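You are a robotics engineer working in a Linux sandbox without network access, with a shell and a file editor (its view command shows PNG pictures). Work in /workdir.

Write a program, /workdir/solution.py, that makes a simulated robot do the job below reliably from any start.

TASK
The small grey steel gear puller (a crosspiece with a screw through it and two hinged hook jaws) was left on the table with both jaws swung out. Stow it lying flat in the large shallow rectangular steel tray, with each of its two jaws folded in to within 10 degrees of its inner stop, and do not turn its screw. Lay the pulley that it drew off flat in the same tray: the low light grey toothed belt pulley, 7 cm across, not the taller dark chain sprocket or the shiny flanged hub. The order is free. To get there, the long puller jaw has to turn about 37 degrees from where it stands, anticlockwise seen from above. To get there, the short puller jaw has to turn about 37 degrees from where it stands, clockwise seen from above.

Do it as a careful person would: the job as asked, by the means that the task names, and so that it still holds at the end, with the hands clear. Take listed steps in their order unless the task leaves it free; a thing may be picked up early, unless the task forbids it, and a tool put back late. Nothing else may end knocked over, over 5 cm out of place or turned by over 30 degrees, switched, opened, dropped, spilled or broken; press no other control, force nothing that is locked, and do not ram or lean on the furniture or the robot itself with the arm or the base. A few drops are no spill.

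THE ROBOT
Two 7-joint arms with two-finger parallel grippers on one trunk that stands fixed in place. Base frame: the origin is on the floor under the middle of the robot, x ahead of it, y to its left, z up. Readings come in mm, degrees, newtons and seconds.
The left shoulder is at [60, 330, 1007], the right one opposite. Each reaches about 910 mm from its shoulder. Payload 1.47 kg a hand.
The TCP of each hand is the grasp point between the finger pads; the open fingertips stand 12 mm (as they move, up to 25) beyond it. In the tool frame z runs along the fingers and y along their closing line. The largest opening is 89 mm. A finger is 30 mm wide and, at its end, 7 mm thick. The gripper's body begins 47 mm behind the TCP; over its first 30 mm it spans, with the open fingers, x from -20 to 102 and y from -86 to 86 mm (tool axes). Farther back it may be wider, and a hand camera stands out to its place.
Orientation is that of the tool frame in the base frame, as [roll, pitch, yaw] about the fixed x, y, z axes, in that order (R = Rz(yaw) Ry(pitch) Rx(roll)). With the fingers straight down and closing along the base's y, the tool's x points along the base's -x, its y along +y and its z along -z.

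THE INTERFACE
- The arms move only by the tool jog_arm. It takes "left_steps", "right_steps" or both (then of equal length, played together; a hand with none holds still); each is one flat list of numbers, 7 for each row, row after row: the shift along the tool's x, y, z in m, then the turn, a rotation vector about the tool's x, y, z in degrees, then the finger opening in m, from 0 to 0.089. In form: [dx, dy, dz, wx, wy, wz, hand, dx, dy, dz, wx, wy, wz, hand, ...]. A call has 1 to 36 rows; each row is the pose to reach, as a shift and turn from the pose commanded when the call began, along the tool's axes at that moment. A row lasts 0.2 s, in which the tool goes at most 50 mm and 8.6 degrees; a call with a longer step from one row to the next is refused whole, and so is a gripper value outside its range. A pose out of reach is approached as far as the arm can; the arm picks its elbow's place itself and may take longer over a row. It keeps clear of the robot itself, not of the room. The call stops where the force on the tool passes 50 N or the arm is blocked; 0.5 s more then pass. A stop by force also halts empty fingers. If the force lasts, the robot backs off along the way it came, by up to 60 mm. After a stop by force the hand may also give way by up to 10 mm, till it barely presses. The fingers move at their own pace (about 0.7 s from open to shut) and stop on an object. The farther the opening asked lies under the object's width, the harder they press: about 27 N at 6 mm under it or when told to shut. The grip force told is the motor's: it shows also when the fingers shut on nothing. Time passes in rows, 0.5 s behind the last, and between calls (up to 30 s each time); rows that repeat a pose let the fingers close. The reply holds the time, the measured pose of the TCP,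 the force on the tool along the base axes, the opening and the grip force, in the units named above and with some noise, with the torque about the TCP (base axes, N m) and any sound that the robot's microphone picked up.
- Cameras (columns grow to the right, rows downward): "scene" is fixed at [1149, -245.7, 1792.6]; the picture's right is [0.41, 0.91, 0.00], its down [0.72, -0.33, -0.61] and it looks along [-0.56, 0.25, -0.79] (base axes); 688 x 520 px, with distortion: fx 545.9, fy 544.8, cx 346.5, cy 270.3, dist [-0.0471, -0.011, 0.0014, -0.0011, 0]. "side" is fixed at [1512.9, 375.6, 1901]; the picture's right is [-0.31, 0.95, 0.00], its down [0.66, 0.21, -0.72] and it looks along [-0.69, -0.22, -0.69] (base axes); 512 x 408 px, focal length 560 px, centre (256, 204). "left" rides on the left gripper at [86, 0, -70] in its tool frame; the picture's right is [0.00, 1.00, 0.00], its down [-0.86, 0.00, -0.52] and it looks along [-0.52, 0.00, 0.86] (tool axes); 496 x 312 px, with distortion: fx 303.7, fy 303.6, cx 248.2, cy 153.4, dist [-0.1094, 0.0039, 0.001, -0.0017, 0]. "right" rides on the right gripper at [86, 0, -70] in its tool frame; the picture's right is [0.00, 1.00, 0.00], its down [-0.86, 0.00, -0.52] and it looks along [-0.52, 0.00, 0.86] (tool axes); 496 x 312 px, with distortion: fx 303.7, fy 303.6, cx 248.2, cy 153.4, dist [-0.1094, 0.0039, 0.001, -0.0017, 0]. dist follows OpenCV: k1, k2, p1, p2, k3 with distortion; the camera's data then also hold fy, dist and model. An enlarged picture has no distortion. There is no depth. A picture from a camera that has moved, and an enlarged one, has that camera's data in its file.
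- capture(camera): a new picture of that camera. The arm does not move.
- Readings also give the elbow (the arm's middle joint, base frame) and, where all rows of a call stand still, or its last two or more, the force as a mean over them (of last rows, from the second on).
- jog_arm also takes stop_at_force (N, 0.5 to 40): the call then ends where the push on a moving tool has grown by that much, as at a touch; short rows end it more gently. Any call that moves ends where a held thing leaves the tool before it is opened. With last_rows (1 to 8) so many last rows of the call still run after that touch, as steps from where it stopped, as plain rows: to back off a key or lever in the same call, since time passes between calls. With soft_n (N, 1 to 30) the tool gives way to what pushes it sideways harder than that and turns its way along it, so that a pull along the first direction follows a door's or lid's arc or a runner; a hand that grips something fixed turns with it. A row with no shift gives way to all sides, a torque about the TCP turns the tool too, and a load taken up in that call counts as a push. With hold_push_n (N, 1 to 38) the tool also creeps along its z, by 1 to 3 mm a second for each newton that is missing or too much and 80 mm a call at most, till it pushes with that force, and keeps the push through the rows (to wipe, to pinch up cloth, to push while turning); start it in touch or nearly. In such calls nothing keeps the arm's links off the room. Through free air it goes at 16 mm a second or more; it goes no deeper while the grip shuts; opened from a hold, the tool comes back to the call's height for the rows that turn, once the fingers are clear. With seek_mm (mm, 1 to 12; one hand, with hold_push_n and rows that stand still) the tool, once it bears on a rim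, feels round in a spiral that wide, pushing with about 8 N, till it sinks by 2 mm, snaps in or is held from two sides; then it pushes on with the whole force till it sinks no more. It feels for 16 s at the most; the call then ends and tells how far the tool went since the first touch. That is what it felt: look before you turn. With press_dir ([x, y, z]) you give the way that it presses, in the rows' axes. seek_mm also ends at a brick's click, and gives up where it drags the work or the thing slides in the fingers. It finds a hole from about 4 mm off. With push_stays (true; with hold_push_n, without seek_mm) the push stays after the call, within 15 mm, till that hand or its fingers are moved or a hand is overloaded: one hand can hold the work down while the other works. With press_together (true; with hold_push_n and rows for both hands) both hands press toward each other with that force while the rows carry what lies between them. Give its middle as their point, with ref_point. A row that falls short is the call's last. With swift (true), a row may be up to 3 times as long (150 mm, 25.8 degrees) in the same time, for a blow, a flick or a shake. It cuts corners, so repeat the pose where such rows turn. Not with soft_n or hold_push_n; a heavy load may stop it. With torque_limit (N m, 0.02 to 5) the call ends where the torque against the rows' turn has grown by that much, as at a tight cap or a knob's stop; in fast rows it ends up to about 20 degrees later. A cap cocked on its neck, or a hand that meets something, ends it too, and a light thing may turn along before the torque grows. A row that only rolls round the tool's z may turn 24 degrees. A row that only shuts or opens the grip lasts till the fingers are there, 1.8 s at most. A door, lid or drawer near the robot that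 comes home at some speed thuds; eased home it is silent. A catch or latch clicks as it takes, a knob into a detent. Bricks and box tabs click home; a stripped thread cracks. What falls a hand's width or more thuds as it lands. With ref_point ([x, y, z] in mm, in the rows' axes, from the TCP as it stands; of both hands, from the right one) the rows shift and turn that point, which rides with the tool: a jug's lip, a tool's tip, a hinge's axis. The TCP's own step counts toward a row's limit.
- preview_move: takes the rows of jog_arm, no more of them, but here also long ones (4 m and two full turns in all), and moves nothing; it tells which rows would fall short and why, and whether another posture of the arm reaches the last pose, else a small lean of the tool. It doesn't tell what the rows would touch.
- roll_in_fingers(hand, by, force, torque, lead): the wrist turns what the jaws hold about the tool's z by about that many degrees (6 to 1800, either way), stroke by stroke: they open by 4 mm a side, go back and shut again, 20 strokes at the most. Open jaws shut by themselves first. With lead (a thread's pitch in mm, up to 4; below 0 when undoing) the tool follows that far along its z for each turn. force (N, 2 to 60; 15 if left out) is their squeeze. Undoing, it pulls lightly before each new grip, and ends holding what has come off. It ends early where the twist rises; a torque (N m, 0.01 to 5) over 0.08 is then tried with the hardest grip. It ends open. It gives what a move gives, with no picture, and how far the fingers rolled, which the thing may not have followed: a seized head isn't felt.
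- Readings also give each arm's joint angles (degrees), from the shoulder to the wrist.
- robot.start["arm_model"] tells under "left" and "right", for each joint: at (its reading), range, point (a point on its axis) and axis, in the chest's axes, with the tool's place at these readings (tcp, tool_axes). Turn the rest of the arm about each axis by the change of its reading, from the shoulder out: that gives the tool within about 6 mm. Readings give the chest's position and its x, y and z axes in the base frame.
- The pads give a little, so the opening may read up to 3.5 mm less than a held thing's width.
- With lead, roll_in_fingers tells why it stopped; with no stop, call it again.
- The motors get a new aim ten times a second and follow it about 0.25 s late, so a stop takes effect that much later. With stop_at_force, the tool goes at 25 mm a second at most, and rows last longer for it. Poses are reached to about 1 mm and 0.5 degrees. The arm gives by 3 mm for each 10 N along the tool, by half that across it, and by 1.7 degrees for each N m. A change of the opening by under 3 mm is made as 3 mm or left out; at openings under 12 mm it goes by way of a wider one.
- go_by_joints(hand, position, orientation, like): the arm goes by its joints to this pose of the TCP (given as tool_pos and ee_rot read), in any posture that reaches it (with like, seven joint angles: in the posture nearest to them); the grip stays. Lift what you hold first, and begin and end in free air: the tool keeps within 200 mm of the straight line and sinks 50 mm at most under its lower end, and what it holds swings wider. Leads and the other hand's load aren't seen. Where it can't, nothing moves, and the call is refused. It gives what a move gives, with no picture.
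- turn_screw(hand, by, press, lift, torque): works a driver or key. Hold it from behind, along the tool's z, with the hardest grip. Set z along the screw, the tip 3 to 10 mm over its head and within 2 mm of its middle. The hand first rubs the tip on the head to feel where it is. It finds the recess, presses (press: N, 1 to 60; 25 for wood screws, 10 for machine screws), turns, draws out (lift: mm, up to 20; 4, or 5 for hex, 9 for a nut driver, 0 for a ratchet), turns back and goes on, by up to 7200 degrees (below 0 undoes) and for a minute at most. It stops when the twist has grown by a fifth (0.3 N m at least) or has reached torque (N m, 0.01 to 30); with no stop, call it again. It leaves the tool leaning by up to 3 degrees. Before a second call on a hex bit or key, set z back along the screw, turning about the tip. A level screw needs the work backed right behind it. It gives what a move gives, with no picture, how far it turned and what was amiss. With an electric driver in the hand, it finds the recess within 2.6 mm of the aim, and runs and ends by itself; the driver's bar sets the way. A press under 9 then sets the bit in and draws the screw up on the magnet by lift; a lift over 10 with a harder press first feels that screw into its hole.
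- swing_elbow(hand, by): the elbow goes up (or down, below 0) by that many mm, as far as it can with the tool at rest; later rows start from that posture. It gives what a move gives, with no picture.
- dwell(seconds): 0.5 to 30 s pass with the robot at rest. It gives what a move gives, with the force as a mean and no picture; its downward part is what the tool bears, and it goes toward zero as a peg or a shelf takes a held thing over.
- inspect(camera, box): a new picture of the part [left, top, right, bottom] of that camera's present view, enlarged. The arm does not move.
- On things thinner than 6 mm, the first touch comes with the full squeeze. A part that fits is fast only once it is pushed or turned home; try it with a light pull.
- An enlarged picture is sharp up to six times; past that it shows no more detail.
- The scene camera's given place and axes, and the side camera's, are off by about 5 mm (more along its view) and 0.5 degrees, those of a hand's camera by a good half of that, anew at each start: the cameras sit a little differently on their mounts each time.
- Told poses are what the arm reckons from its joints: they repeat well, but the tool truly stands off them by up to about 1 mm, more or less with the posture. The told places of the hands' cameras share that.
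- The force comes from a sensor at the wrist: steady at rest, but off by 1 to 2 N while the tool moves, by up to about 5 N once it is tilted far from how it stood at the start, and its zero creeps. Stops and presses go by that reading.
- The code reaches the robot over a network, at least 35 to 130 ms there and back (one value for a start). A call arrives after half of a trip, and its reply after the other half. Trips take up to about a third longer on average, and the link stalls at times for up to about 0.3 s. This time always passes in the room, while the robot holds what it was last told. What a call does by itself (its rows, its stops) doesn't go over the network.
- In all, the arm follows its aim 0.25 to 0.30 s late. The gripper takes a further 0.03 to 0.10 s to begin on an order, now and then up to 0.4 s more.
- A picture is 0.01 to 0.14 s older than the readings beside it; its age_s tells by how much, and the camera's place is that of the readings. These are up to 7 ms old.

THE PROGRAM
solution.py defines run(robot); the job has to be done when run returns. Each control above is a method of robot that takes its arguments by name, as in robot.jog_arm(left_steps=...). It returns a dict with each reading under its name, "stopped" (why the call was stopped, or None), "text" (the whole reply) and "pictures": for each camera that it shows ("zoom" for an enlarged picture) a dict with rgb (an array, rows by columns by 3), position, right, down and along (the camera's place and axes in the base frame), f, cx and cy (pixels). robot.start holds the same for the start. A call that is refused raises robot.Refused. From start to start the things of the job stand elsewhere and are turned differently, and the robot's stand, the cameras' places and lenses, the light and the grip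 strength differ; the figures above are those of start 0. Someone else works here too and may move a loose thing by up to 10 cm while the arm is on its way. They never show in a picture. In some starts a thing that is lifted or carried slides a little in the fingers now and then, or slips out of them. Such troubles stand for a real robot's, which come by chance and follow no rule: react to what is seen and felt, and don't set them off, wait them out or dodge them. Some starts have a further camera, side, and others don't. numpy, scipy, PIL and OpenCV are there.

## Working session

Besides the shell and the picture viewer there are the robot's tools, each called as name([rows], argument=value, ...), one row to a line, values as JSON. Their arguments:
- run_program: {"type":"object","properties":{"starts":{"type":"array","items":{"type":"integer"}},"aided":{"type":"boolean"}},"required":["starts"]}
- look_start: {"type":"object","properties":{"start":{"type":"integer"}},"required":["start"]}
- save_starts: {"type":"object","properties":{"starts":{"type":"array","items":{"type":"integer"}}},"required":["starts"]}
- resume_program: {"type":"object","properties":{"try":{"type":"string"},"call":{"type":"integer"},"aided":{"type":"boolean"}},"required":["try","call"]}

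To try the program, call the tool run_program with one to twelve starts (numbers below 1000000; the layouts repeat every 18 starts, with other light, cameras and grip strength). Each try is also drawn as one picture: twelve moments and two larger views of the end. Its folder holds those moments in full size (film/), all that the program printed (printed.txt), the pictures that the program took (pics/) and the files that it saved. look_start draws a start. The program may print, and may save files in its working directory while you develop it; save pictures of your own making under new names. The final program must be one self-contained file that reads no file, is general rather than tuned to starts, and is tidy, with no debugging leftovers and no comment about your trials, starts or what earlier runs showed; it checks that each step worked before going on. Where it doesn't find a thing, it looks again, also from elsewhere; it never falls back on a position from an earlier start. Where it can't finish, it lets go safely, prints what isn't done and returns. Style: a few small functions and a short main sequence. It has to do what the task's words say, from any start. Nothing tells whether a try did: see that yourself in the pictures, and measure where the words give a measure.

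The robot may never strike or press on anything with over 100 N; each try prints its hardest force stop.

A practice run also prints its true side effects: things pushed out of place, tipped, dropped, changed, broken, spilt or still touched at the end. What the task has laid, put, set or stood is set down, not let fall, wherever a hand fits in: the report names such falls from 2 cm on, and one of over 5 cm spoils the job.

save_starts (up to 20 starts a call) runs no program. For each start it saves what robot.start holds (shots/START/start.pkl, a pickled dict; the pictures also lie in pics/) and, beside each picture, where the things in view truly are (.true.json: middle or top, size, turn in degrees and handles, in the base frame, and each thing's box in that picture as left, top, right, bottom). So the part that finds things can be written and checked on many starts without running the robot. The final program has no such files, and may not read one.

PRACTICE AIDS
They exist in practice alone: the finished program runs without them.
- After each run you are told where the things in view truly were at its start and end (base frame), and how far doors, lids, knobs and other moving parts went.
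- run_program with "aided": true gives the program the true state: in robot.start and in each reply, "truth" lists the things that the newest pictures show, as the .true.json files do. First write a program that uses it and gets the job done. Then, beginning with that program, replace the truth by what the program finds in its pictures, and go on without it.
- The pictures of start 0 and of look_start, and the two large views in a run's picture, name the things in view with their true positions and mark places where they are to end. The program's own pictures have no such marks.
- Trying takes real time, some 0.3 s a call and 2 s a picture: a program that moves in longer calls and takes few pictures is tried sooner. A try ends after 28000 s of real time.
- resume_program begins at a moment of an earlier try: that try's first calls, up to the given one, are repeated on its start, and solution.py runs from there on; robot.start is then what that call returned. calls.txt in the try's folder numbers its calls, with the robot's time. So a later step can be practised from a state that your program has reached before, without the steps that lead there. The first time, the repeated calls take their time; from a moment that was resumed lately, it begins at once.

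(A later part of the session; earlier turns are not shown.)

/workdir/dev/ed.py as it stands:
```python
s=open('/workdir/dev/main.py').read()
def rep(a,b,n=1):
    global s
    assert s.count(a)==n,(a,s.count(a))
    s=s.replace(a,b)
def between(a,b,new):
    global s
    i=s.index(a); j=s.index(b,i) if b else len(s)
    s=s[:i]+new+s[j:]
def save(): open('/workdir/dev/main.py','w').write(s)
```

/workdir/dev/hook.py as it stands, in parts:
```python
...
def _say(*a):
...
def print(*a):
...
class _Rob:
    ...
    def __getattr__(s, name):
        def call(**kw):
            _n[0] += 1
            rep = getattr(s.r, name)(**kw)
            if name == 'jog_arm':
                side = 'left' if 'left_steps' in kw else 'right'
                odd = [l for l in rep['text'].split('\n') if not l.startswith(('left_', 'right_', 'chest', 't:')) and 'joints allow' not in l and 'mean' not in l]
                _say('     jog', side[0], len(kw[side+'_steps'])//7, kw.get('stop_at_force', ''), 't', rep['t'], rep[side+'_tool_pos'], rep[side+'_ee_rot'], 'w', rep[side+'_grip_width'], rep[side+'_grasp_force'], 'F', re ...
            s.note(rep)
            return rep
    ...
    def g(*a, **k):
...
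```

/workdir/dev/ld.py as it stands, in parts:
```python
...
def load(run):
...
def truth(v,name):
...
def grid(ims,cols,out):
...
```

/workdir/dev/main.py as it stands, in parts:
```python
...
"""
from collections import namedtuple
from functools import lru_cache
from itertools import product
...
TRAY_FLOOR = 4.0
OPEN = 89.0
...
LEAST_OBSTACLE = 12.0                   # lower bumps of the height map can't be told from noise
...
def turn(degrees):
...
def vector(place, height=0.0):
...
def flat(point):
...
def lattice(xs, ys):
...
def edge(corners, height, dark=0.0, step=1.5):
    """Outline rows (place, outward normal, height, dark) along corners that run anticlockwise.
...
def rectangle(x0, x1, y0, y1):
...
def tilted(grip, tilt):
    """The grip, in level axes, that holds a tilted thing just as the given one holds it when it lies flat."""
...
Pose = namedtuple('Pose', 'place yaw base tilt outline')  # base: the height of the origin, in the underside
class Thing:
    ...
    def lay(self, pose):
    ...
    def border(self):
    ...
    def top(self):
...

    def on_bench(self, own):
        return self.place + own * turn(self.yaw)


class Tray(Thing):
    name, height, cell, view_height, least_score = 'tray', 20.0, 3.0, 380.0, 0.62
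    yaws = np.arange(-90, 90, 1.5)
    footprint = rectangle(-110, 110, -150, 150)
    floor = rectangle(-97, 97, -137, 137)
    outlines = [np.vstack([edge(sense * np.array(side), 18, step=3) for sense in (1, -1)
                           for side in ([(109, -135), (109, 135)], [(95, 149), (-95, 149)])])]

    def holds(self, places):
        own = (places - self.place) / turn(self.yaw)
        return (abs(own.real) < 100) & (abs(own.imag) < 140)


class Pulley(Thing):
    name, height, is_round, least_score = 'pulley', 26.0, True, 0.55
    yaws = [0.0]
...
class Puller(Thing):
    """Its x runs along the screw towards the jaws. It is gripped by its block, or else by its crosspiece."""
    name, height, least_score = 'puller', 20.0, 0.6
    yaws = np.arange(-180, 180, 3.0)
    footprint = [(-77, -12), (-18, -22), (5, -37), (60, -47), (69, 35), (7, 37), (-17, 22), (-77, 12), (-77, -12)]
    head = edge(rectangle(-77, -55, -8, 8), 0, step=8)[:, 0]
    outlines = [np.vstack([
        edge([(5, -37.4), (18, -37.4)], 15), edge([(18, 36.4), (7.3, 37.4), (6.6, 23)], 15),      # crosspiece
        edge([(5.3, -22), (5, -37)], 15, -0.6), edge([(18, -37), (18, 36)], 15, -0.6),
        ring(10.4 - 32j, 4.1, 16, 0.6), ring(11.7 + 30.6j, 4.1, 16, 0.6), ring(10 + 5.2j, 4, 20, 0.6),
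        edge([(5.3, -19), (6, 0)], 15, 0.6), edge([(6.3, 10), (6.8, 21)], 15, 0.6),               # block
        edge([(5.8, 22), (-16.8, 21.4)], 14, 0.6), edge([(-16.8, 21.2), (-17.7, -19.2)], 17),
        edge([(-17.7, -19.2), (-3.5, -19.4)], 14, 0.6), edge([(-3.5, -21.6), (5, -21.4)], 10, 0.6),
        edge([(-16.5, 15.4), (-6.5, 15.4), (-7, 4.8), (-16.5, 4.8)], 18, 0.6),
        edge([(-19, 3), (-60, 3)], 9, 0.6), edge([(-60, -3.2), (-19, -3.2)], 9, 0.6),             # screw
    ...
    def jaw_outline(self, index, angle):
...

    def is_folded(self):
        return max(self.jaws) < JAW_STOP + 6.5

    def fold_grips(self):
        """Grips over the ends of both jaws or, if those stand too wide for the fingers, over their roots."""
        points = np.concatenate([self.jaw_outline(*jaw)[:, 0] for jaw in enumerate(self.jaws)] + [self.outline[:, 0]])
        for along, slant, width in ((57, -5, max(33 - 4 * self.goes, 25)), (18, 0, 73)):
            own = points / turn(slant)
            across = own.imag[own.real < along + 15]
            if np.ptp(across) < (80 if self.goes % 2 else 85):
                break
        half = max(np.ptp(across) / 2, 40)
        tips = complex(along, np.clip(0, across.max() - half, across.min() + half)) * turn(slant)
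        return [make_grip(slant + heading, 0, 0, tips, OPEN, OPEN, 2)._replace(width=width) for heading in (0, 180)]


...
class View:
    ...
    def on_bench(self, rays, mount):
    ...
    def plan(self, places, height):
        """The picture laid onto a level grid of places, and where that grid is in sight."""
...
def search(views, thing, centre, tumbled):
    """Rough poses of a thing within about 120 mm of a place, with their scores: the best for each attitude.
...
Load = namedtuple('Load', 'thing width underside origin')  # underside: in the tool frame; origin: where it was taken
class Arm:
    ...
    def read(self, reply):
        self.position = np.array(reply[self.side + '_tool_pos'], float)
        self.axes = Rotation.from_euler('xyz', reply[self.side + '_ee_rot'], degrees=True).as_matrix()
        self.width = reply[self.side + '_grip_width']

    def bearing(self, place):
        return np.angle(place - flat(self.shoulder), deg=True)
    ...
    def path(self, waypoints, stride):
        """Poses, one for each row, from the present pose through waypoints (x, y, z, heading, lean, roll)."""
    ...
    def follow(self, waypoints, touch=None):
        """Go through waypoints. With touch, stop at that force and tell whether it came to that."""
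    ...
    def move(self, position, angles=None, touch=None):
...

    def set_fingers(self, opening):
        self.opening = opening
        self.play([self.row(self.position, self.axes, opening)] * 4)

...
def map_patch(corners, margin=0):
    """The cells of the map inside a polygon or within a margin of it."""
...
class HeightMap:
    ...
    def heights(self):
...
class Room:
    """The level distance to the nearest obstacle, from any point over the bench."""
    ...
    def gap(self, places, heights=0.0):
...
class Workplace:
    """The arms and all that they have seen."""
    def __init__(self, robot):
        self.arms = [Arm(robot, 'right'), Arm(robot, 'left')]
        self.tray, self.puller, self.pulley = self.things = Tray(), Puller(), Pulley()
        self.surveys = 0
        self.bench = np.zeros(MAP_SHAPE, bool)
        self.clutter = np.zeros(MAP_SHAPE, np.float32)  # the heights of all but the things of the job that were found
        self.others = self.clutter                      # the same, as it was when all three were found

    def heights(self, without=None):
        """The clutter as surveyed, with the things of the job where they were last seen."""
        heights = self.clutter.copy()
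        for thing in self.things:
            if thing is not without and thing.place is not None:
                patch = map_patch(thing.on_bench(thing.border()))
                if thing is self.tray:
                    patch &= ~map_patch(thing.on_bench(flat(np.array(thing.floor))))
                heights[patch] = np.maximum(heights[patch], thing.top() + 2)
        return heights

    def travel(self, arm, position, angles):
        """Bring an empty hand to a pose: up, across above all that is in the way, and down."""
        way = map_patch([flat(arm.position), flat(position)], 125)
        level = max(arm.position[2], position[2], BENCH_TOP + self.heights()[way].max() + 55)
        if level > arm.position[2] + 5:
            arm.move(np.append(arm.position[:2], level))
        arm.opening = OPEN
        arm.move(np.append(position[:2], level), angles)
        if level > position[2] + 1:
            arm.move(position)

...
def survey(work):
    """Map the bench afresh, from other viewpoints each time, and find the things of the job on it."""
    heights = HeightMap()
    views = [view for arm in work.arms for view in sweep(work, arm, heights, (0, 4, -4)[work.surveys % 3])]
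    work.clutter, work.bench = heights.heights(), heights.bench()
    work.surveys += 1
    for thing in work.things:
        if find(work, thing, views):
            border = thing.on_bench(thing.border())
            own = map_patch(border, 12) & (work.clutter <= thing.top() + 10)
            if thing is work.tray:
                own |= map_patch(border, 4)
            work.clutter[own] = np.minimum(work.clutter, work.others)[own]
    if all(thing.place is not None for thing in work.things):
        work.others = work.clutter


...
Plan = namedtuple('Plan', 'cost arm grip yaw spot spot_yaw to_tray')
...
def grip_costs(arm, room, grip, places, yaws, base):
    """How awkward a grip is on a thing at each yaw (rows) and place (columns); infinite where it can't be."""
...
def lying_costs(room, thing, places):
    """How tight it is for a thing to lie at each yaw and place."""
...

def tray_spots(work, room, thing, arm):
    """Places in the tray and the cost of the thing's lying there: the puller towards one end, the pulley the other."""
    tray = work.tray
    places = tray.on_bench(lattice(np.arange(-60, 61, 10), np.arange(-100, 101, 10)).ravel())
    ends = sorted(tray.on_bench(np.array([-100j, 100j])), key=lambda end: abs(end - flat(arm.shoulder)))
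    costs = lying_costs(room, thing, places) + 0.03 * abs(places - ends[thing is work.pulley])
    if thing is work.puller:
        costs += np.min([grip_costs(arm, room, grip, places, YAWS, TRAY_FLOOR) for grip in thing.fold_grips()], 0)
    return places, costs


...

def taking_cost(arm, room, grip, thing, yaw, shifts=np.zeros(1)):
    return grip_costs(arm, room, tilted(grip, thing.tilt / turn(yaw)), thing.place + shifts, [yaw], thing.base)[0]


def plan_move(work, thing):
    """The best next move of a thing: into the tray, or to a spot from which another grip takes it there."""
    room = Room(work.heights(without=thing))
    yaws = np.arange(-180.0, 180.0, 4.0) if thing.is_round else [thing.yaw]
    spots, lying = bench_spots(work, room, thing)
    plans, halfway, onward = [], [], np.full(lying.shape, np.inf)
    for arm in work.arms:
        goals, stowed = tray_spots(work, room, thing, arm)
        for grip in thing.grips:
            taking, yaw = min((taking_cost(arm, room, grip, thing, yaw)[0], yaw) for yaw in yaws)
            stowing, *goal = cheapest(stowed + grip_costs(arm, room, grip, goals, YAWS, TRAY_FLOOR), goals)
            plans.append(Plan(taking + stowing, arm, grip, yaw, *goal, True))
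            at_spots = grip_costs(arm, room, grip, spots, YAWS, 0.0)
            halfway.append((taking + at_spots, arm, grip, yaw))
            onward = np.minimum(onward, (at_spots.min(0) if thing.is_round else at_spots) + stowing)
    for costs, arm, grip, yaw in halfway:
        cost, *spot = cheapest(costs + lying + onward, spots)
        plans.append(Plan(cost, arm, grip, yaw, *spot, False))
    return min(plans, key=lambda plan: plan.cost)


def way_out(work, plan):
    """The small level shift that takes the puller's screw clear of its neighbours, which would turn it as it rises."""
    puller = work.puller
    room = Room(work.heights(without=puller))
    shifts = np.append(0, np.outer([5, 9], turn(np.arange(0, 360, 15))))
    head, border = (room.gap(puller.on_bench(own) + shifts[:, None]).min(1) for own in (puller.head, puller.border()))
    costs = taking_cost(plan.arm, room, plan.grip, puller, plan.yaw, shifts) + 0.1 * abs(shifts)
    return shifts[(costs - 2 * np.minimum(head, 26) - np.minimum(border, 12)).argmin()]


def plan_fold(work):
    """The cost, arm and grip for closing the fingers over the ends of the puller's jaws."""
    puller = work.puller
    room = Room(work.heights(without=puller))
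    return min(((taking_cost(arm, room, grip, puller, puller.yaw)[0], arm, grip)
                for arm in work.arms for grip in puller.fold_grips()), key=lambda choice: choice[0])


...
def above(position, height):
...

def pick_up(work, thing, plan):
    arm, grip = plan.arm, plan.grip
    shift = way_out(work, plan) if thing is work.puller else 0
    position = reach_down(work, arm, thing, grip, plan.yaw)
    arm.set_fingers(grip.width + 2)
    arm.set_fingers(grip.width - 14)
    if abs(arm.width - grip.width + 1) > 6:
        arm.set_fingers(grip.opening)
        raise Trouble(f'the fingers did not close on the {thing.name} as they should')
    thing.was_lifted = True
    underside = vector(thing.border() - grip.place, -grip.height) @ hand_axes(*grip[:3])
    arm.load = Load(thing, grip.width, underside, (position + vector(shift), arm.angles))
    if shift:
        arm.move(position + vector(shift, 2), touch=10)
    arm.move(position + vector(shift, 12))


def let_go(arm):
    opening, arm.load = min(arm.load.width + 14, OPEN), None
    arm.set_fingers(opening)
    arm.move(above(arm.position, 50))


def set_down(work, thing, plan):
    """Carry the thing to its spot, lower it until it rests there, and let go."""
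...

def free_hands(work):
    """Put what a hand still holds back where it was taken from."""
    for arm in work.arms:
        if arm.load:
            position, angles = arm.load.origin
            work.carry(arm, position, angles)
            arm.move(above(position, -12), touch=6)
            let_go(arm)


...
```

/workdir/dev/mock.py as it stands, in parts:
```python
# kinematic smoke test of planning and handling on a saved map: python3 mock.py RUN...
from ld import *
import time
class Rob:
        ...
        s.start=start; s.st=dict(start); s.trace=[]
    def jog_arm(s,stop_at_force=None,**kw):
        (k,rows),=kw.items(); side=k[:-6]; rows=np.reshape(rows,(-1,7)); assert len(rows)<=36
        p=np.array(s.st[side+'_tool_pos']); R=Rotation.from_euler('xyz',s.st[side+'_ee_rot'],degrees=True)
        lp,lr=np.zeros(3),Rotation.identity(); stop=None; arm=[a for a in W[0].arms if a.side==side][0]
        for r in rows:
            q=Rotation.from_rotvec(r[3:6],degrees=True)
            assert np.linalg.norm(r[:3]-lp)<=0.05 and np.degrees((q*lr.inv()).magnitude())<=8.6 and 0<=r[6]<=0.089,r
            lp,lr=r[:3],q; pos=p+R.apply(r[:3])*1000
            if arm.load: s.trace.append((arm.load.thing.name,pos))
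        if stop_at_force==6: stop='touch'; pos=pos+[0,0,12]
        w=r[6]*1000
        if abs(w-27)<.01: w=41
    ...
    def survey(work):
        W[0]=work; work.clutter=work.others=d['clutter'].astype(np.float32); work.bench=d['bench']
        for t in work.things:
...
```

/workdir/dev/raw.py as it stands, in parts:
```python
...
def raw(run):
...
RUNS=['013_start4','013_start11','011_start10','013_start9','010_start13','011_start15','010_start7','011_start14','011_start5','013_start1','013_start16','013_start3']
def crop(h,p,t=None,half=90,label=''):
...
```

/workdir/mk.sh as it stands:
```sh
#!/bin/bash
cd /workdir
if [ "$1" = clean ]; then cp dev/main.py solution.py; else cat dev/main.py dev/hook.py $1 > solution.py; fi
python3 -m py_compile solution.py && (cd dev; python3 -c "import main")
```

```bash
cd /workdir; python3 sm.py 010 011 013 | cut -d'|' -f1,5,6; cd dev; cat > /tmp/e.py <<'E'
import sys; sys.path.insert(0,'/workdir/dev')
from ed import *
rep('''    def on_bench(self, own):
        return self.place + own * turn(self.yaw)
''','''    def on_bench(self, own):
        return self.place + own * turn(self.yaw)

    def contour(self):
        return self.outline[:, 0]

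    def patch(self, corners, margin=0):
        return map_patch(self.on_bench(flat(np.array(corners))), margin)

    def cells_in(self, heights):
        """The cells of a height map that show the thing itself."""
        return self.patch(self.footprint, 12) & (heights <= self.top() + 10)
''')
rep('''        return (abs(own.real) < 100) & (abs(own.imag) < 140)
''','''        return (abs(own.real) < 100) & (abs(own.imag) < 140)

    def cells_in(self, heights):
        return super().cells_in(heights) | self.patch(self.footprint, 4)  # its mirror images may seem of any height
''')
rep('''    head = edge(rectangle(-77, -55, -8, 8), 0, step=8)[:, 0]
''','''    body = [(-77, -9), (-25, -9), (5, -37), (34, -42), (34, 37), (7, 37), (-17, 22), (-25, 9), (-77, 9)]
''')
rep('''    def is_folded(self):''','''    def contour(self):
        return np.vstack([self.outline, *(self.jaw_outline(*jaw) for jaw in enumerate(self.jaws))])[:, 0]

    def cells_in(self, heights):
        return (self.patch(self.footprint, 12) & (heights <= self.top() - 7)
                | self.patch(self.body, 8) & (heights <= self.top() + 6))

    def is_folded(self):''')
rep('''        points = np.concatenate([self.jaw_outline(*jaw)[:, 0] for jaw in enumerate(self.jaws)] + [self.outline[:, 0]])
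''','')
rep("own = points / turn(slant)","own = self.contour() / turn(slant)")
rep('''                patch = map_patch(thing.on_bench(thing.border()))
                if thing is self.tray:
                    patch &= ~map_patch(thing.on_bench(flat(np.array(thing.floor))))''','''                patch = thing.patch(thing.footprint)
                if thing is self.tray:
                    patch &= ~thing.patch(thing.floor)''')
between("            border = thing.on_bench(thing.border())\n            own =","            work.clutter[own]","            own = thing.cells_in(work.clutter)\n")
between("def way_out","def plan_fold",'''def way_out(work, thing, plan):
    """The small level shift and turn that draw a thing away from close neighbours before it rises past them."""
    if thing.tilt or thing.base > TRAY_FLOOR:
        return 0j, 0.0
    room = Room(work.heights(without=thing))
    shifts, swings = lattice(range(-9, 10), range(-9, 10)).ravel(), np.arange(-12.0, 13.0, 2.0)[:, None]
    costs = grip_costs(plan.arm, room, plan.grip, thing.place + shifts, plan.yaw + swings[:, 0], thing.base)
    costs = 0.3 * costs + 0.4 * np.hypot(abs(shifts), swings)
    for share in (0, 0.25, 0.5, 1):
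        points = thing.place + share * shifts[:, None] + thing.contour() * turn(thing.yaw + share * swings)[..., None]
        gaps = np.minimum(room.gap(points, LEAST_OBSTACLE + 6), 10)
        if not share:
            at_first = gaps
        costs += 2 * (at_first - gaps).max(2)
    row, column = np.unravel_index((costs + 0.5 * (10 - gaps.min(2)) ** 2).argmin(), costs.shape)
    return shifts[column], swings[row, 0]


''')
between("def taking_cost","def plan_move",'''def taking_cost(arm, room, grip, thing, yaw):
    return grip_costs(arm, room, tilted(grip, thing.tilt / turn(yaw)), np.array([thing.place]), [yaw], thing.base)[0, 0]


''')
rep("min((taking_cost(arm, room, grip, thing, yaw)[0], yaw)","min((taking_cost(arm, room, grip, thing, yaw), yaw)")
rep("puller, puller.yaw)[0], arm, grip)","puller, puller.yaw), arm, grip)")
rep("    shift = way_out(work, plan) if thing is work.puller else 0\n","    shift, swing = way_out(work, thing, plan)\n")
between("    arm.load = Load(thing, grip.width","\n\ndef let_go",'''    position = position + vector(shift + grip.place * turn(plan.yaw) * (turn(swing) - 1))
    angles = arm.angles + [swing, 0, 0]
    arm.load = Load(thing, grip.width, underside, (position, angles))
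    if shift or swing:
        arm.move(above(position, 2), angles, touch=10)
    arm.move(above(position, 12), angles)
''')
save()
E
python3 /tmp/e.py; sed -i 's/np.round(way_out(work,p),1) if t is work.puller else ..)/way_out(work,t,p))/' mock.py
cat > t3.py <<'E'
from raw import *
import re
class R: pass
ims=[]
for run in sys.argv[1:] or RUNS:
    d=load(run); r=R(); r.start=d['start']; w=Workplace(r); w.clutter=raw(run); w.bench=d['bench']; v=d['views'][22]; T=v.truth
    L=open(f'/workdir/runs/{run}/log.txt').read()
    for t in w.things:
        p,y,_,_=truth(v,t.name); t.lay(Pose(p,y,0.0,0j,t.outline)); w.clutter[t.cells_in(w.clutter)]=0
    t=w.puller; m=re.search(r'plan_move +puller -> \[\S+ (\w+) g\((\S+) l(\S+) r(\S+) h(\d+)',L)
    arm=[a for a in w.arms if a.side==m[1]][0]; g=[g for g in t.grips if list(g[:3])==[int(x) for x in m.groups()[1:4]] and abs(g.height-int(m[5]))<1][0]
    sh,sw=way_out(w,t,Plan(0,arm,g,t.yaw,0,0,0)); S=T['polished stepped shaft']; o=f'{run} {sh} {sw}'
    for s in (0,.25,.5,1):
        pts=t.place+s*sh+t.contour()*turn(t.yaw+s*sw)
        dist=lambda n: abs(pts-complex(*T[n]['centre'][:2])).min()-T[n]['size'][0]/2
        o+=f" | {((pts-complex(*S['centre'][:2]))/turn(S['yaw'])).imag.min()-13.5:.1f} {min(map(dist,['flanged chain sprocket','black step pulley','toothed timing pulley'])):.1f}"
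    print(o); ims.append(crop(w.heights(without=t),t.place,pts,label=run))
grid(ims,4,'a.png')
E
python3 t3.py
```

```text
010_start13 | rR18(l10r0) yR31(l22r0) | tilt 1 0 325s
010_start15 | rR16(l0r0) | tilt 1 0 606s
010_start7 | rL21(l-10r0) yL29(l30r0) | tilt 1 1 342s
011_start10 | rL28(l0r0) rR17(l0r0) yR21(l8r0) | tilt 0 0 469s
011_start14 | rL29(l0r0) rR16(l0r0) rR19(l0r0) yL47(l-10r0) yR22(l0r0) | tilt 1 0 589s
011_start15 | rR16(l0r0) yL22(l22r0) | tilt 1 1 423s
011_start2 | rL28(l0r0) rR16(l0r0) yL39(l15r0) yR24(l0r0) | tilt 1 3 536s
011_start5 | rR24(l0r5) yR29(l38r0) | tilt 0 1 381s
013_start1 | rL28(l0r0) rR16(l0r0) yL32(l0r0) yR18(l0r0) yR19(l8r0) | tilt 1 1 935s
013_start11 | rL44(l0r0) rL49(l0r0) rL42(l0r0) rR17(l0r0) yR22(l15r0) | tilt 3 1 1061s
013_start16 | rL28(l0r0) rR16(l0r0) yL26(l38r0) | tilt 1 1 759s
013_start3 | rR19(l0r0) yL46(l0r0) yR32(l-10r0) | tilt 3 1 719s
013_start4 | rL28(l0r0) rR16(l0r0) yL36(l-10r0) yR21(l8r0) | tilt 0 4 781s
013_start6 | rL28(l0r0) rR23(l0r5) yL29(l38r0) yL29(l38r0) yL29(l38r0) yL29(l38r0) yL29(l38r0) yL29(l38r0) yL30(l0r0) yR17(l0r0) | tilt 1 12 1991s
013_start8 | rL28(l0r0) rR16(l0r0) yL64(l0r0) yR22(l0r0) | tilt 0 1 794s
013_start9 | rL29(l0r0) rR17(l0r0) yL32(l0r0) yR20(l0r0) | tilt 1 1 785s
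013_start4 (-9+4j) 12.0 | 5.3 -3.9 | 6.1 -2.2 | 7.2 0.3 | 9.9 7.3
013_start11 (-9+2j) 12.0 | 5.3 -3.9 | 5.6 -1.7 | 6.2 1.3 | 7.9 9.1
011_start10 (-9+0j) 12.0 | 5.3 -3.9 | 5.1 -1.3 | 5.2 2.2 | 5.9 10.9
013_start9 (-9+2j) 12.0 | 5.3 -3.9 | 5.6 -1.7 | 6.2 1.3 | 7.9 9.1
010_start13 (3-2j) -4.0 | 13.4 -1.8 | 13.3 -0.1 | 12.2 1.7 | 10.0 5.4
011_start15 5j 4.0 | -5.6 49.5 | -3.7 48.1 | -1.7 46.8 | 2.4 44.3
010_start7 (-1+2j) 2.0 | 5.9 30.8 | 6.7 30.7 | 7.5 30.6 | 9.2 30.4
011_start14 (-1-4j) 0.0 | 17.8 6.3 | 16.8 6.7 | 15.8 7.1 | 13.8 7.9
011_start5 (2+2j) 6.0 | 3.2 25.1 | 4.5 26.0 | 5.8 27.0 | 8.6 29.0
013_start1 (3-1j) -12.0 | 1.6 2.1 | 2.0 2.6 | 2.7 2.9 | 4.6 5.5
013_start16 1j 0.0 | 8.8 15.9 | 9.0 15.7 | 9.3 15.5 | 9.8 15.0
013_start3 (4+0j) -6.0 | -0.5 2.2 | -0.3 2.7 | -0.1 3.2 | 0.4 4.0
```

View /workdir/v/a.png

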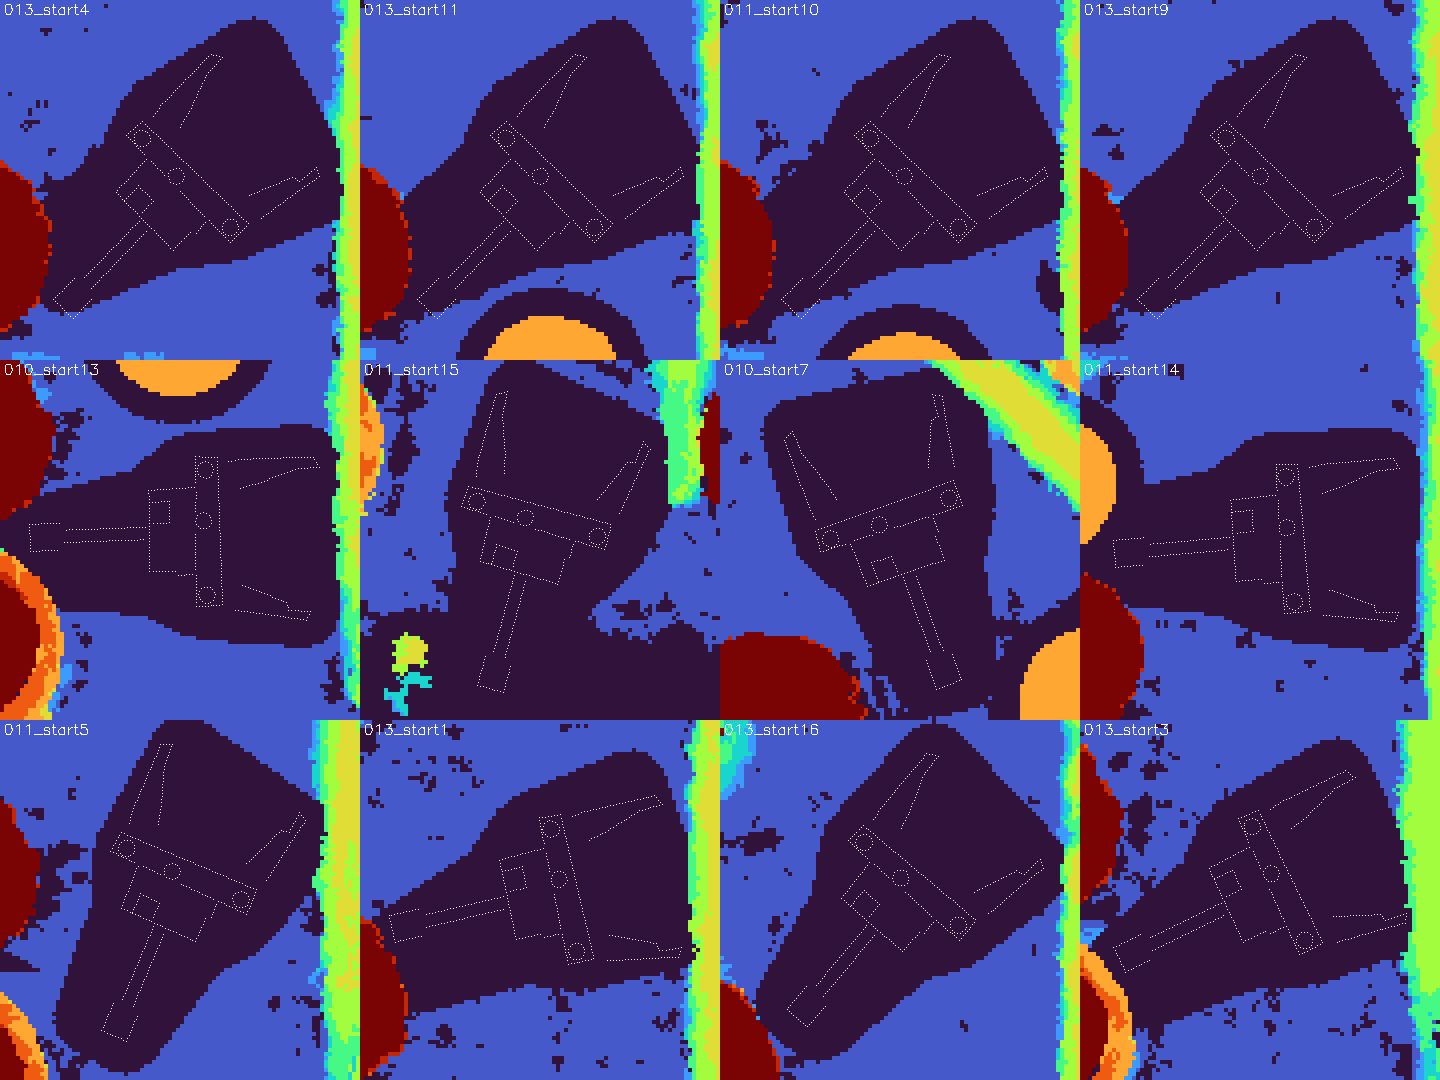

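```bash
cd /workdir/dev; cat > /tmp/e.py <<'E'
import sys; sys.path.insert(0,'/workdir/dev')
from ed import *
between("    shifts, swings = lattice(range(-9","\n\ndef plan_fold",'''    steps = np.arange(-13.5, 14, 1.5)
    shifts, swings = lattice(steps, steps).ravel(), 1.5 * steps
    costs = 0.3 * np.hypot(abs(shifts), swings[:, None])
    at_first = np.minimum(room.gap(thing.on_bench(thing.contour()), LEAST_OBSTACLE + 6), 10)
    for share in (0.15, 0.3, 0.6, 1):
        places, own = thing.place + share * shifts, thing.contour() * turn(thing.yaw + share * swings)[:, None, None]
        gaps = np.minimum(room.gap(places[:, None] + own, LEAST_OBSTACLE + 6), 10)
        costs += 1.5 * (at_first - gaps).max(2)
        costs += 0.1 * grip_costs(plan.arm, room, plan.grip, places, plan.yaw + share * swings, thing.base)
    costs += 0.5 * (10 - gaps.min(2)) ** 2
    row, column = np.unravel_index(costs.argmin(), costs.shape)
    return shifts[column], swings[row]
''')
save()
E
python3 /tmp/e.py; python3 t3.py; cd ..; cat > q.py <<'E'
# joint extremes per run
import re,sys,glob,numpy as np
for run in sorted(r for a in sys.argv[1:] for r in glob.glob(f'runs/{a}*')):
    L=open(run+'/log.txt').read(); o=run[5:].ljust(12)
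    for s in 'lr':
        Q=np.array([eval(q) for q in re.findall(r'jog '+s+r' .* q (\[[^]]*\])',L)])
        o+=' | '+' '.join(f'{a}..{b}' for a,b in zip(Q.min(0),Q.max(0)))
    print(o)
E
python3 q.py 010 011 013; python3 -c "
import pickle,sys
sys.path.insert(0,'dev')
d=pickle.load(open('runs/013_start6/views.pkl','rb')); print(d['start']['arm_model'])"
```

```text
013_start4 (-12+1.5j) 9.0 | 5.3 -3.9 | 5.5 -2.2 | 5.9 0.4 | 6.9 7.2
013_start11 (3+1.5j) 18.0 | 5.3 -3.9 | 5.5 -0.7 | 6.2 3.1 | 8.9 12.3
011_start10 (-7.5+1.5j) 15.75 | 5.3 -3.9 | 5.5 -0.8 | 6.0 3.3 | 8.2 13.6
013_start9 (-9+3j) 15.75 | 5.3 -3.9 | 5.9 -1.1 | 6.8 2.8 | 9.7 13.0
010_start13 (9-1.5j) 2.25 | 13.4 -1.8 | 12.7 -0.3 | 12.0 1.2 | 10.6 4.2
011_start15 6j 4.5 | -5.6 49.5 | -3.3 47.9 | -1.0 46.3 | 3.8 43.3
010_start7 (-1.5+3j) 2.25 | 5.9 30.8 | 7.0 30.8 | 8.1 30.9 | 10.4 31.0
011_start14 -6j 0.0 | 17.8 6.3 | 16.3 7.2 | 14.8 8.1 | 11.8 9.9
011_start5 (3+3j) 4.5 | 3.2 25.1 | 4.5 25.6 | 5.9 26.0 | 8.7 27.1
013_start1 (6-1.5j) -15.75 | 1.6 2.1 | 2.2 2.9 | 3.1 4.0 | 6.1 9.8
013_start16 1.5j 0.0 | 8.8 15.9 | 9.2 15.6 | 9.5 15.2 | 10.3 14.6
013_start3 1.5j -18.0 | -0.5 2.2 | 0.5 1.7 | 1.8 1.4 | 5.7 4.3
010_start13  | 21..73 -42..30 -61..-4 73..130 -31..33 35..103 -145..68 | -28..27 -35..59 -1..37 42..142 -30..27 33..99 -70..76
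010_start15  | 24..78 -46..31 -66..-7 73..138 -34..35 34..108 -150..67 | -123..32 -48..56 9..148 40..140 -53..47 47..108 -68..91
010_start7   | -62..20 -35..65 -36..33 38..155 -40..31 33..100 -76..150 | -29..34 -37..24 9..39 69..122 -30..22 46..100 -137..76
011_start10  | 7..60 -38..49 -37..9 43..137 -28..30 33..101 -140..71 | -27..44 -37..49 -5..35 41..140 -30..28 34..100 -141..76
011_start14  | 10..64 -41..44 -48..4 42..141 -30..30 34..102 -149..101 | -56..48 -40..59 -10..63 40..136 -47..36 34..103 -142..77
011_start15  | 22..137 -46..67 -156..-7 39..138 -34..59 35..108 -150..67 | -120..31 -38..56 9..148 40..140 -53..26 41..108 -68..91
011_start2   | 8..66 -41..58 -44..4 40..130 -26..31 34..103 -138..70 | -41..30 -38..52 -2..43 40..139 -30..36 34..101 -71..76
011_start5   | -9..40 -35..22 -16..26 68..123 -34..30 34..99 -149..74 | -23..57 -36..68 -24..32 39..140 -72..27 13..100 -141..89
013_start1   | 13..152 -44..49 -153..2 40..127 -30..46 34..110 -76..71 | -153..31 -56..47 -4..126 40..131 -35..54 34..108 -71..76
013_start11  | 16..126 -39..69 -149..1 36..128 -30..69 34..112 -137..70 | -162..38 -63..46 0..158 38..143 -31..43 35..106 -142..76
013_start16  | 12..139 -81..76 -157..3 39..138 -52..43 36..104 -76..70 | -57..54 -44..50 -15..65 40..141 -30..43 35..102 -141..76
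013_start3   | 0..48 -36..23 -29..16 68..138 -31..30 34..99 -155..73 | -20..56 -35..58 -17..32 40..141 -30..27 33..102 -141..76
013_start4   | 7..64 -41..57 -46..3 39..136 -26..46 34..102 -139..106 | -154..43 -62..46 -5..128 38..125 -35..55 39..108 -141..76
013_start6   | 18..175 -98..46 -155..-1 36..137 -99..48 34..118 -116..107 | -153..15 -54..42 10..157 40..140 -35..44 34..103 -79..77
013_start8   | 7..76 -44..48 -60..9 41..136 -32..30 34..105 -142..71 | -129..26 -41..54 3..149 40..140 -46..42 36..106 -69..76
013_start9   | 2..54 -38..50 -39..10 42..140 -29..30 34..100 -152..72 | -157..12 -64..26 13..126 38..126 -30..56 41..108 -67..76
{'left': {'at': [73.06, -35.36, -29.09, 111.35, -16.41, 100.01, -134.3], 'range': [[-175.0, 175.0], [-116.0, 118.0], [-175.0, 175.0], [-3.0, 181.0], [-175.0, 175.0], [-95.0, 178.0], [-175.0, 175.0]], 'point': [[60.0, 330.0, 0.0], [60.0, 330.0, 0.0], [10.6, 492.2, 238.9], [45.9, 463.9, 265.5], [288.3, 247.3, 398.3], [288.3, 247.3, 398.3], [341.2, 192.6, 301.3]], 'axis': [[0.0, 0.0, -1.0], [0.9566, 0.2914, 0.0], [0.1686, -0.5536, -0.8155], [0.7204, 0.6339, -0.2814], [-0.6879, 0.7046, -0.1741], [0.7159, 0.6982, -0.0033], [0.0023, 0.0025, 1.0]], 'slides': [False, False, False, False, False, False, False], 'tcp': [340.8, 192.2, 151.5], 'tool_axes': [[-1.0, 0.0004, 0.0023], [0.0004, 1.0, -0.0025], [-0.0023, -0.0025, -1.0]]}, 'right': {'at': [37.52, -9.81, 0.73, 95.79, 0.14, 94.02, -141.78], 'range': [[-175.0, 175.0], [-116.0, 118.0], [-175.0, 175.0], [-3.0, 181.0], [-175.0, 175.0], [-95.0, 178.0], [-175.0, 175.0]], 'point': [[60.0, -330.0, 0.0], [60.0, -330.0, 0.0], [20.4, -360.4, 288.7], [61.0, -328.4, 297.7], [325.0, -120.1, 399.0], [325.0, -120.1, 399.0], [384.7, -73.0, 302.0]], 'axis': [[0.0, 0.0, 1.0], [-0.6091, 0.7931, 0.0], [-0.1351, -0.1038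, 0.9854], [-0.6189, 0.7855, -0.0022], [0.7834, 0.6175, 0.0701], [-0.6191, 0.7854, 0.0003], [-0.0002, 0.0003, -1.0]], 'slides': [False, False, False, False, False, False, False], 'tcp': [384.6, -73.0, 152.2], 'tool_axes': [[-1.0, -0.0004, 0.0002], [-0.0004, 1.0, 0.0003], [-0.0002, 0.0003, -1.0]]}}
```

```bash
cd /workdir; python3 - <<'E'
import re,glob
for run in sorted(glob.glob('runs/013*'))+['runs/010_start7']:
    L=open(run+'/log.txt').read(); o=run[5:]
    for s in 'lr':
        o+=f' |{s} '+' '.join('%d,%d'%(eval(q)[0],eval(q)[2]) for q in re.findall(r'jog '+s+r' \d+ +t \S+ \[3[34]\d\.\d+ -?3[23]\d\.\d+ 11[56].* q (\[[^]]*\])',L)[:9])
    print(o)
L=open('runs/013_start4/log.txt').read()
for m in re.findall(r'(#\d+) +jog r \d+ \S* t \S+ (\[[^]]*\]) (\[[^]]*\]).* q (\[[^]]*\])',L):
    q=eval(m[3])
    if int(m[0][1:])>100 and ('last' not in dir() or max(abs(a-b) for a,b in zip(q[:3],last[:3]))>9): print(m[0],re.sub(r'\.\d+','',m[1]+m[2]),q); last=q
E
grep -m1 TRUE runs/010_start7/log.txt; grep plan_move runs/010_start7/log.txt
```

```text
013_start1 |l 13,-7 13,-8 37,-21 54,-29 44,-25 132,-153 126,-151 |r -8,5 -8,4 -26,16 -58,31 -56,29 -66,33
013_start11 |l 16,-10 38,-22 38,-22 114,-147 113,-147 106,-145 120,-149 |r -33,19 -32,18 -134,155 -131,153 -140,158 -138,156 -122,150
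013_start16 |l 12,-7 12,-7 33,-19 53,-29 139,-157 |r -14,9 -14,8 -46,26 -44,25
013_start3 |l 0,0 21,-13 14,-9 3,-2 |r -14,8 -12,8 -11,6 -12,7
013_start4 |l 14,-8 36,-21 44,-25 32,-19 |r -26,15 -26,15 -51,28 -64,32
013_start6 |l 18,-10 40,-23 62,-32 134,-154 122,-149 77,-35 65,-33 57,-30 133,-154 |r -33,19 -32,18 -133,154 -132,154 -138,156 -139,157 -138,156 -138,156 -136,155
013_start8 |l 7,-4 28,-17 37,-22 54,-29 |r -17,10 -16,10 -46,26 -121,149
013_start9 |l 6,-4 27,-16 34,-20 21,-12 |r -40,22 -39,22 -52,28 -66,33
010_start7 |l -15,9 -17,10 |r -29,17
#110 [525 100 1159][-174 -8 9] [24, 39, 48, 40, -32, 99, 44]
#111 [526 98 976][179 -0 9] [13, 43, 51, 68, -32, 83, 49]
#120 [632 -290 936][-179 0 29] [-41, 34, 58, 93, -30, 70, -7]
#126 [588 -331 1055][-179 -31 0] [-63, -22, 57, 125, 32, 39, -23]
#130 [697 -258 1054][-179 0 24] [-154, -48, 128, 42, 37, 101, -31]
#131 [697 -258 968][180 0 23] [-144, -46, 127, 65, 36, 84, -34]
#146 [592 -330 1055][-179 -30 -0] [-65, -21, 59, 124, 32, 39, -23]
#151 [340 -330 1160][179 -0 0] [-51, -43, 28, 115, 19, 104, -25]
#175 [598 114 1158][172 -21 70] [-120, -44, 123, 40, 47, 87, -43]
#176 [598 114 973][-179 -8 67] [-118, -54, 127, 52, 46, 84, -45]
#185 [762 -262 942][-179 -8 0] [-147, -60, 116, 54, 53, 81, -14]
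#191 [709 -310 1055][179 -30 1] [-115, -38, 98, 97, 53, 52, -31]
#196 [618 -322 1135][-179 -30 0] [-87, -32, 69, 106, 44, 59, -29]
#203 [583 -244 1056][-179 -31 9] [-71, -37, 67, 122, 53, 50, -36]
#205 [710 -312 1055][179 -30 1] [-116, -37, 99, 96, 52, 51, -30]
#210 [339 -329 1160][179 -0 0] [-64, -48, 32, 114, 25, 108, -33]
   0s #0    TRUE  puller [452, 537, 871] y18 t0 pulley [371, 441, 873] y-31 t0 jaws/screw [35.0, 35.0, 1440.0]
 219s #101 plan_move  puller -> [20.54 left g(0 l-10 r0 h29) 18.23 (764.9,280.8) 140.00 True]
 286s #141 plan_move  pulley -> [29.10 left g(0 l30 r0 h26) 92.00 (882.8,254.1) -10.00 True]
```

```bash
cd /workdir/dev; cat > /tmp/e.py <<'E'
import sys; sys.path.insert(0,'/workdir/dev')
from ed import *
rep("from collections import namedtuple","from collections import Counter, namedtuple")
rep('''        self.width = reply[self.side + '_grip_width']
''','''        self.width = reply[self.side + '_grip_width']
        self.joints = reply[self.side + '_joint angles']
''')
rep('''    def set_fingers(self, opening):''','''    def raise_elbow(self):
        """Undo the elbow's sideways drift, which would in time run the shoulder to the end of its travel."""
        if abs(self.joints[2]) > 15:
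            with suppress(self.robot.Refused):
                self.read(self.robot.swing_elbow(hand=self.side, by=150))

    def set_fingers(self, opening):''')
rep("from functools import","from contextlib import suppress\nfrom functools import")
rep('''        arm.opening = OPEN
        arm.move(np.append(position[:2], level), angles)''','''        arm.raise_elbow()
        arm.opening = OPEN
        arm.move(np.append(position[:2], level), angles)''')
rep("        self.surveys = 0\n","        self.surveys = 0\n        self.failures = Counter()                       # of moves, by arm and grip\n")
rep('''    costs = lying_costs(room, thing, places) + 0.03 * abs(places - ends[thing is work.pulley])
''','''    across_body = np.maximum(-arm.outward * arm.bearing(places) - 30, 0)
    costs = lying_costs(room, thing, places) + 0.03 * abs(places - ends[thing is work.pulley]) + 4 * across_body
''')
rep('''for yaw in yaws)
            stowing, *goal''','''for yaw in yaws)
            taking += 2 * work.failures[arm, grip] ** 3
            stowing, *goal''')
rep('''            pick_up(work, thing, plan)
            set_down(work, thing, plan)
            return thing''','''            move_thing(work, thing, plan)
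            return thing''')
rep('''def free_hands(work):''','''def move_thing(work, thing, plan):
    try:
        pick_up(work, thing, plan)
        set_down(work, thing, plan)
    except Trouble:
        work.failures[plan.arm, plan.grip] += 1
        raise


def free_hands(work):''')
rep("arm.move(above(position, 2), angles, touch=10)","arm.move(above(position, 3), angles, touch=10)")
save()
E
python3 /tmp/e.py; python3 - <<'E'
s=open('/workdir/dev/mock.py').read()
s=s.replace("    def jog_arm","    def swing_elbow(s,**k): return s.st\n    def jog_arm")
s=s.replace("work.clutter=work.others=d['clutter'].astype(np.float32)","work.clutter=work.others=np.maximum(d['clutter'],raw(run))")
s=s.replace("t.lay(Pose(p,y,0.0,0j,t.outline))","t.lay(Pose(p,y,0.0,0j,t.outline)); work.clutter[t.cells_in(work.clutter)]=0").replace("from ld import *","from raw import *")
open('/workdir/dev/mock.py','w').write(s)
s=open('/workdir/dev/hook.py').read()
s=s.replace("""            rep = getattr(s.r, name)(**kw)
""","""            try: rep = getattr(s.r, name)(**kw)
            except s.Refused as e: _say('REFUSED', name, str(e)); raise
            if name == 'swing_elbow': _say('     jog elbow', kw['hand'], rep['t'], rep[kw['hand']+'_tool_pos'], 'q', str([round(q) for q in rep[kw['hand']+'_joint angles']]), str(rep['stopped']))
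""")
open('/workdir/dev/hook.py','w').write(s)
E
python3 mock.py 013_start6 013_start16 010_start7 013_start3; cd ..; ./mk.sh
```

```text
013_start6
  puller 14s cost 28.6 left (0, 0, 0) h26 yaw -56 (550+150j) 10.0 False ((-1.5+3j), 18.0)
  puller 17s cost 16.1 right (0, 0, 0) h26 yaw 10 (564-304j) 30.0 True (0j, 0.0)
  pulley 7s cost 34.8 left (0, 0, 0) h21 yaw 116 (550-114j) -60.0 False (0j, 0.0)
  pulley 6s cost 20.9 right (0, 0, 0) h21 yaw 76 (670-247j) 50.0 True (0j, 0.0)
013_start16
  puller 15s cost 28.2 left (0, 0, 0) h26 yaw -40 (538+150j) 20.0 False (1.5j, 0.0)
  puller 13s cost 16.3 right (0, 0, 0) h26 yaw 20 (533-285j) 40.0 True (0j, 0.0)
  pulley 7s cost 32.5 left (0, 0, 0) h21 yaw 76 (538+150j) -60.0 False (0j, 0.0)
  pulley 6s cost 20.2 right (0, 0, 0) h21 yaw 64 (630-213j) 60.0 True (0j, 0.0)
010_start7
  puller 8s cost 20.6 left (0, -10, 0) h29 yaw 18 (765+281j) 140.0 True ((-1.5+3j), 2.25)
  pulley 5s cost 29.4 left (0, 30, 0) h26 yaw 96 (883+255j) -10.0 True (0j, 0.0)
013_start3
  puller 9s cost 18.8 right (180, 0, 0) h26 yaw -58 (558-304j) -150.0 True (1.5j, -18.0)
  pulley 4s cost 40.3 left (0, 0, 0) h21 yaw 68 (586+102j) -70.0 False (0j, 0.0)
  pulley 4s cost 26.6 right (0, 0, 0) h21 yaw 72 (679-279j) 10.0 True (0j, 0.0)
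```

```bash
cd /workdir/dev; cat > /tmp/e.py <<'E'
import sys; sys.path.insert(0,'/workdir/dev')
from ed import *
rep('''    across_body = np.maximum(-arm.outward * arm.bearing(places) - 30, 0)
    costs = lying_costs(room, thing, places) + 0.03 * abs(places - ends[thing is work.pulley]) + 4 * across_body
''','''    costs = lying_costs(room, thing, places) + crossing_costs(arm, places)
    costs += 0.03 * abs(places - ends[thing is work.pulley])
''')
rep('''def tray_spots(''','''def crossing_costs(arm, places):
    """How hard it is for an arm to bring a load to each place; far across the body its shoulder may not follow."""
    return 4 * np.maximum(-arm.outward * arm.bearing(places) - 30, 0)


def tray_spots(''')
rep("halfway.append((taking + at_spots, arm","halfway.append((taking + at_spots + crossing_costs(arm, spots), arm")
save()
E
python3 /tmp/e.py; python3 mock.py 013_start6; cd ..; ./mk.sh
```

```text
013_start6
  puller 18s cost 28.6 left (0, 0, 0) h26 yaw -56 (550+150j) 10.0 False ((-1.5+3j), 18.0)
  puller 17s cost 16.1 right (0, 0, 0) h26 yaw 10 (564-304j) 30.0 True (0j, 0.0)
  pulley 7s cost 35.1 left (0, -10, 0) h24 yaw 76 (538+150j) -50.0 False (0j, 0.0)
  pulley 7s cost 20.7 right (0, 0, 0) h21 yaw 64 (670-247j) 50.0 True (0j, 0.0)
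```

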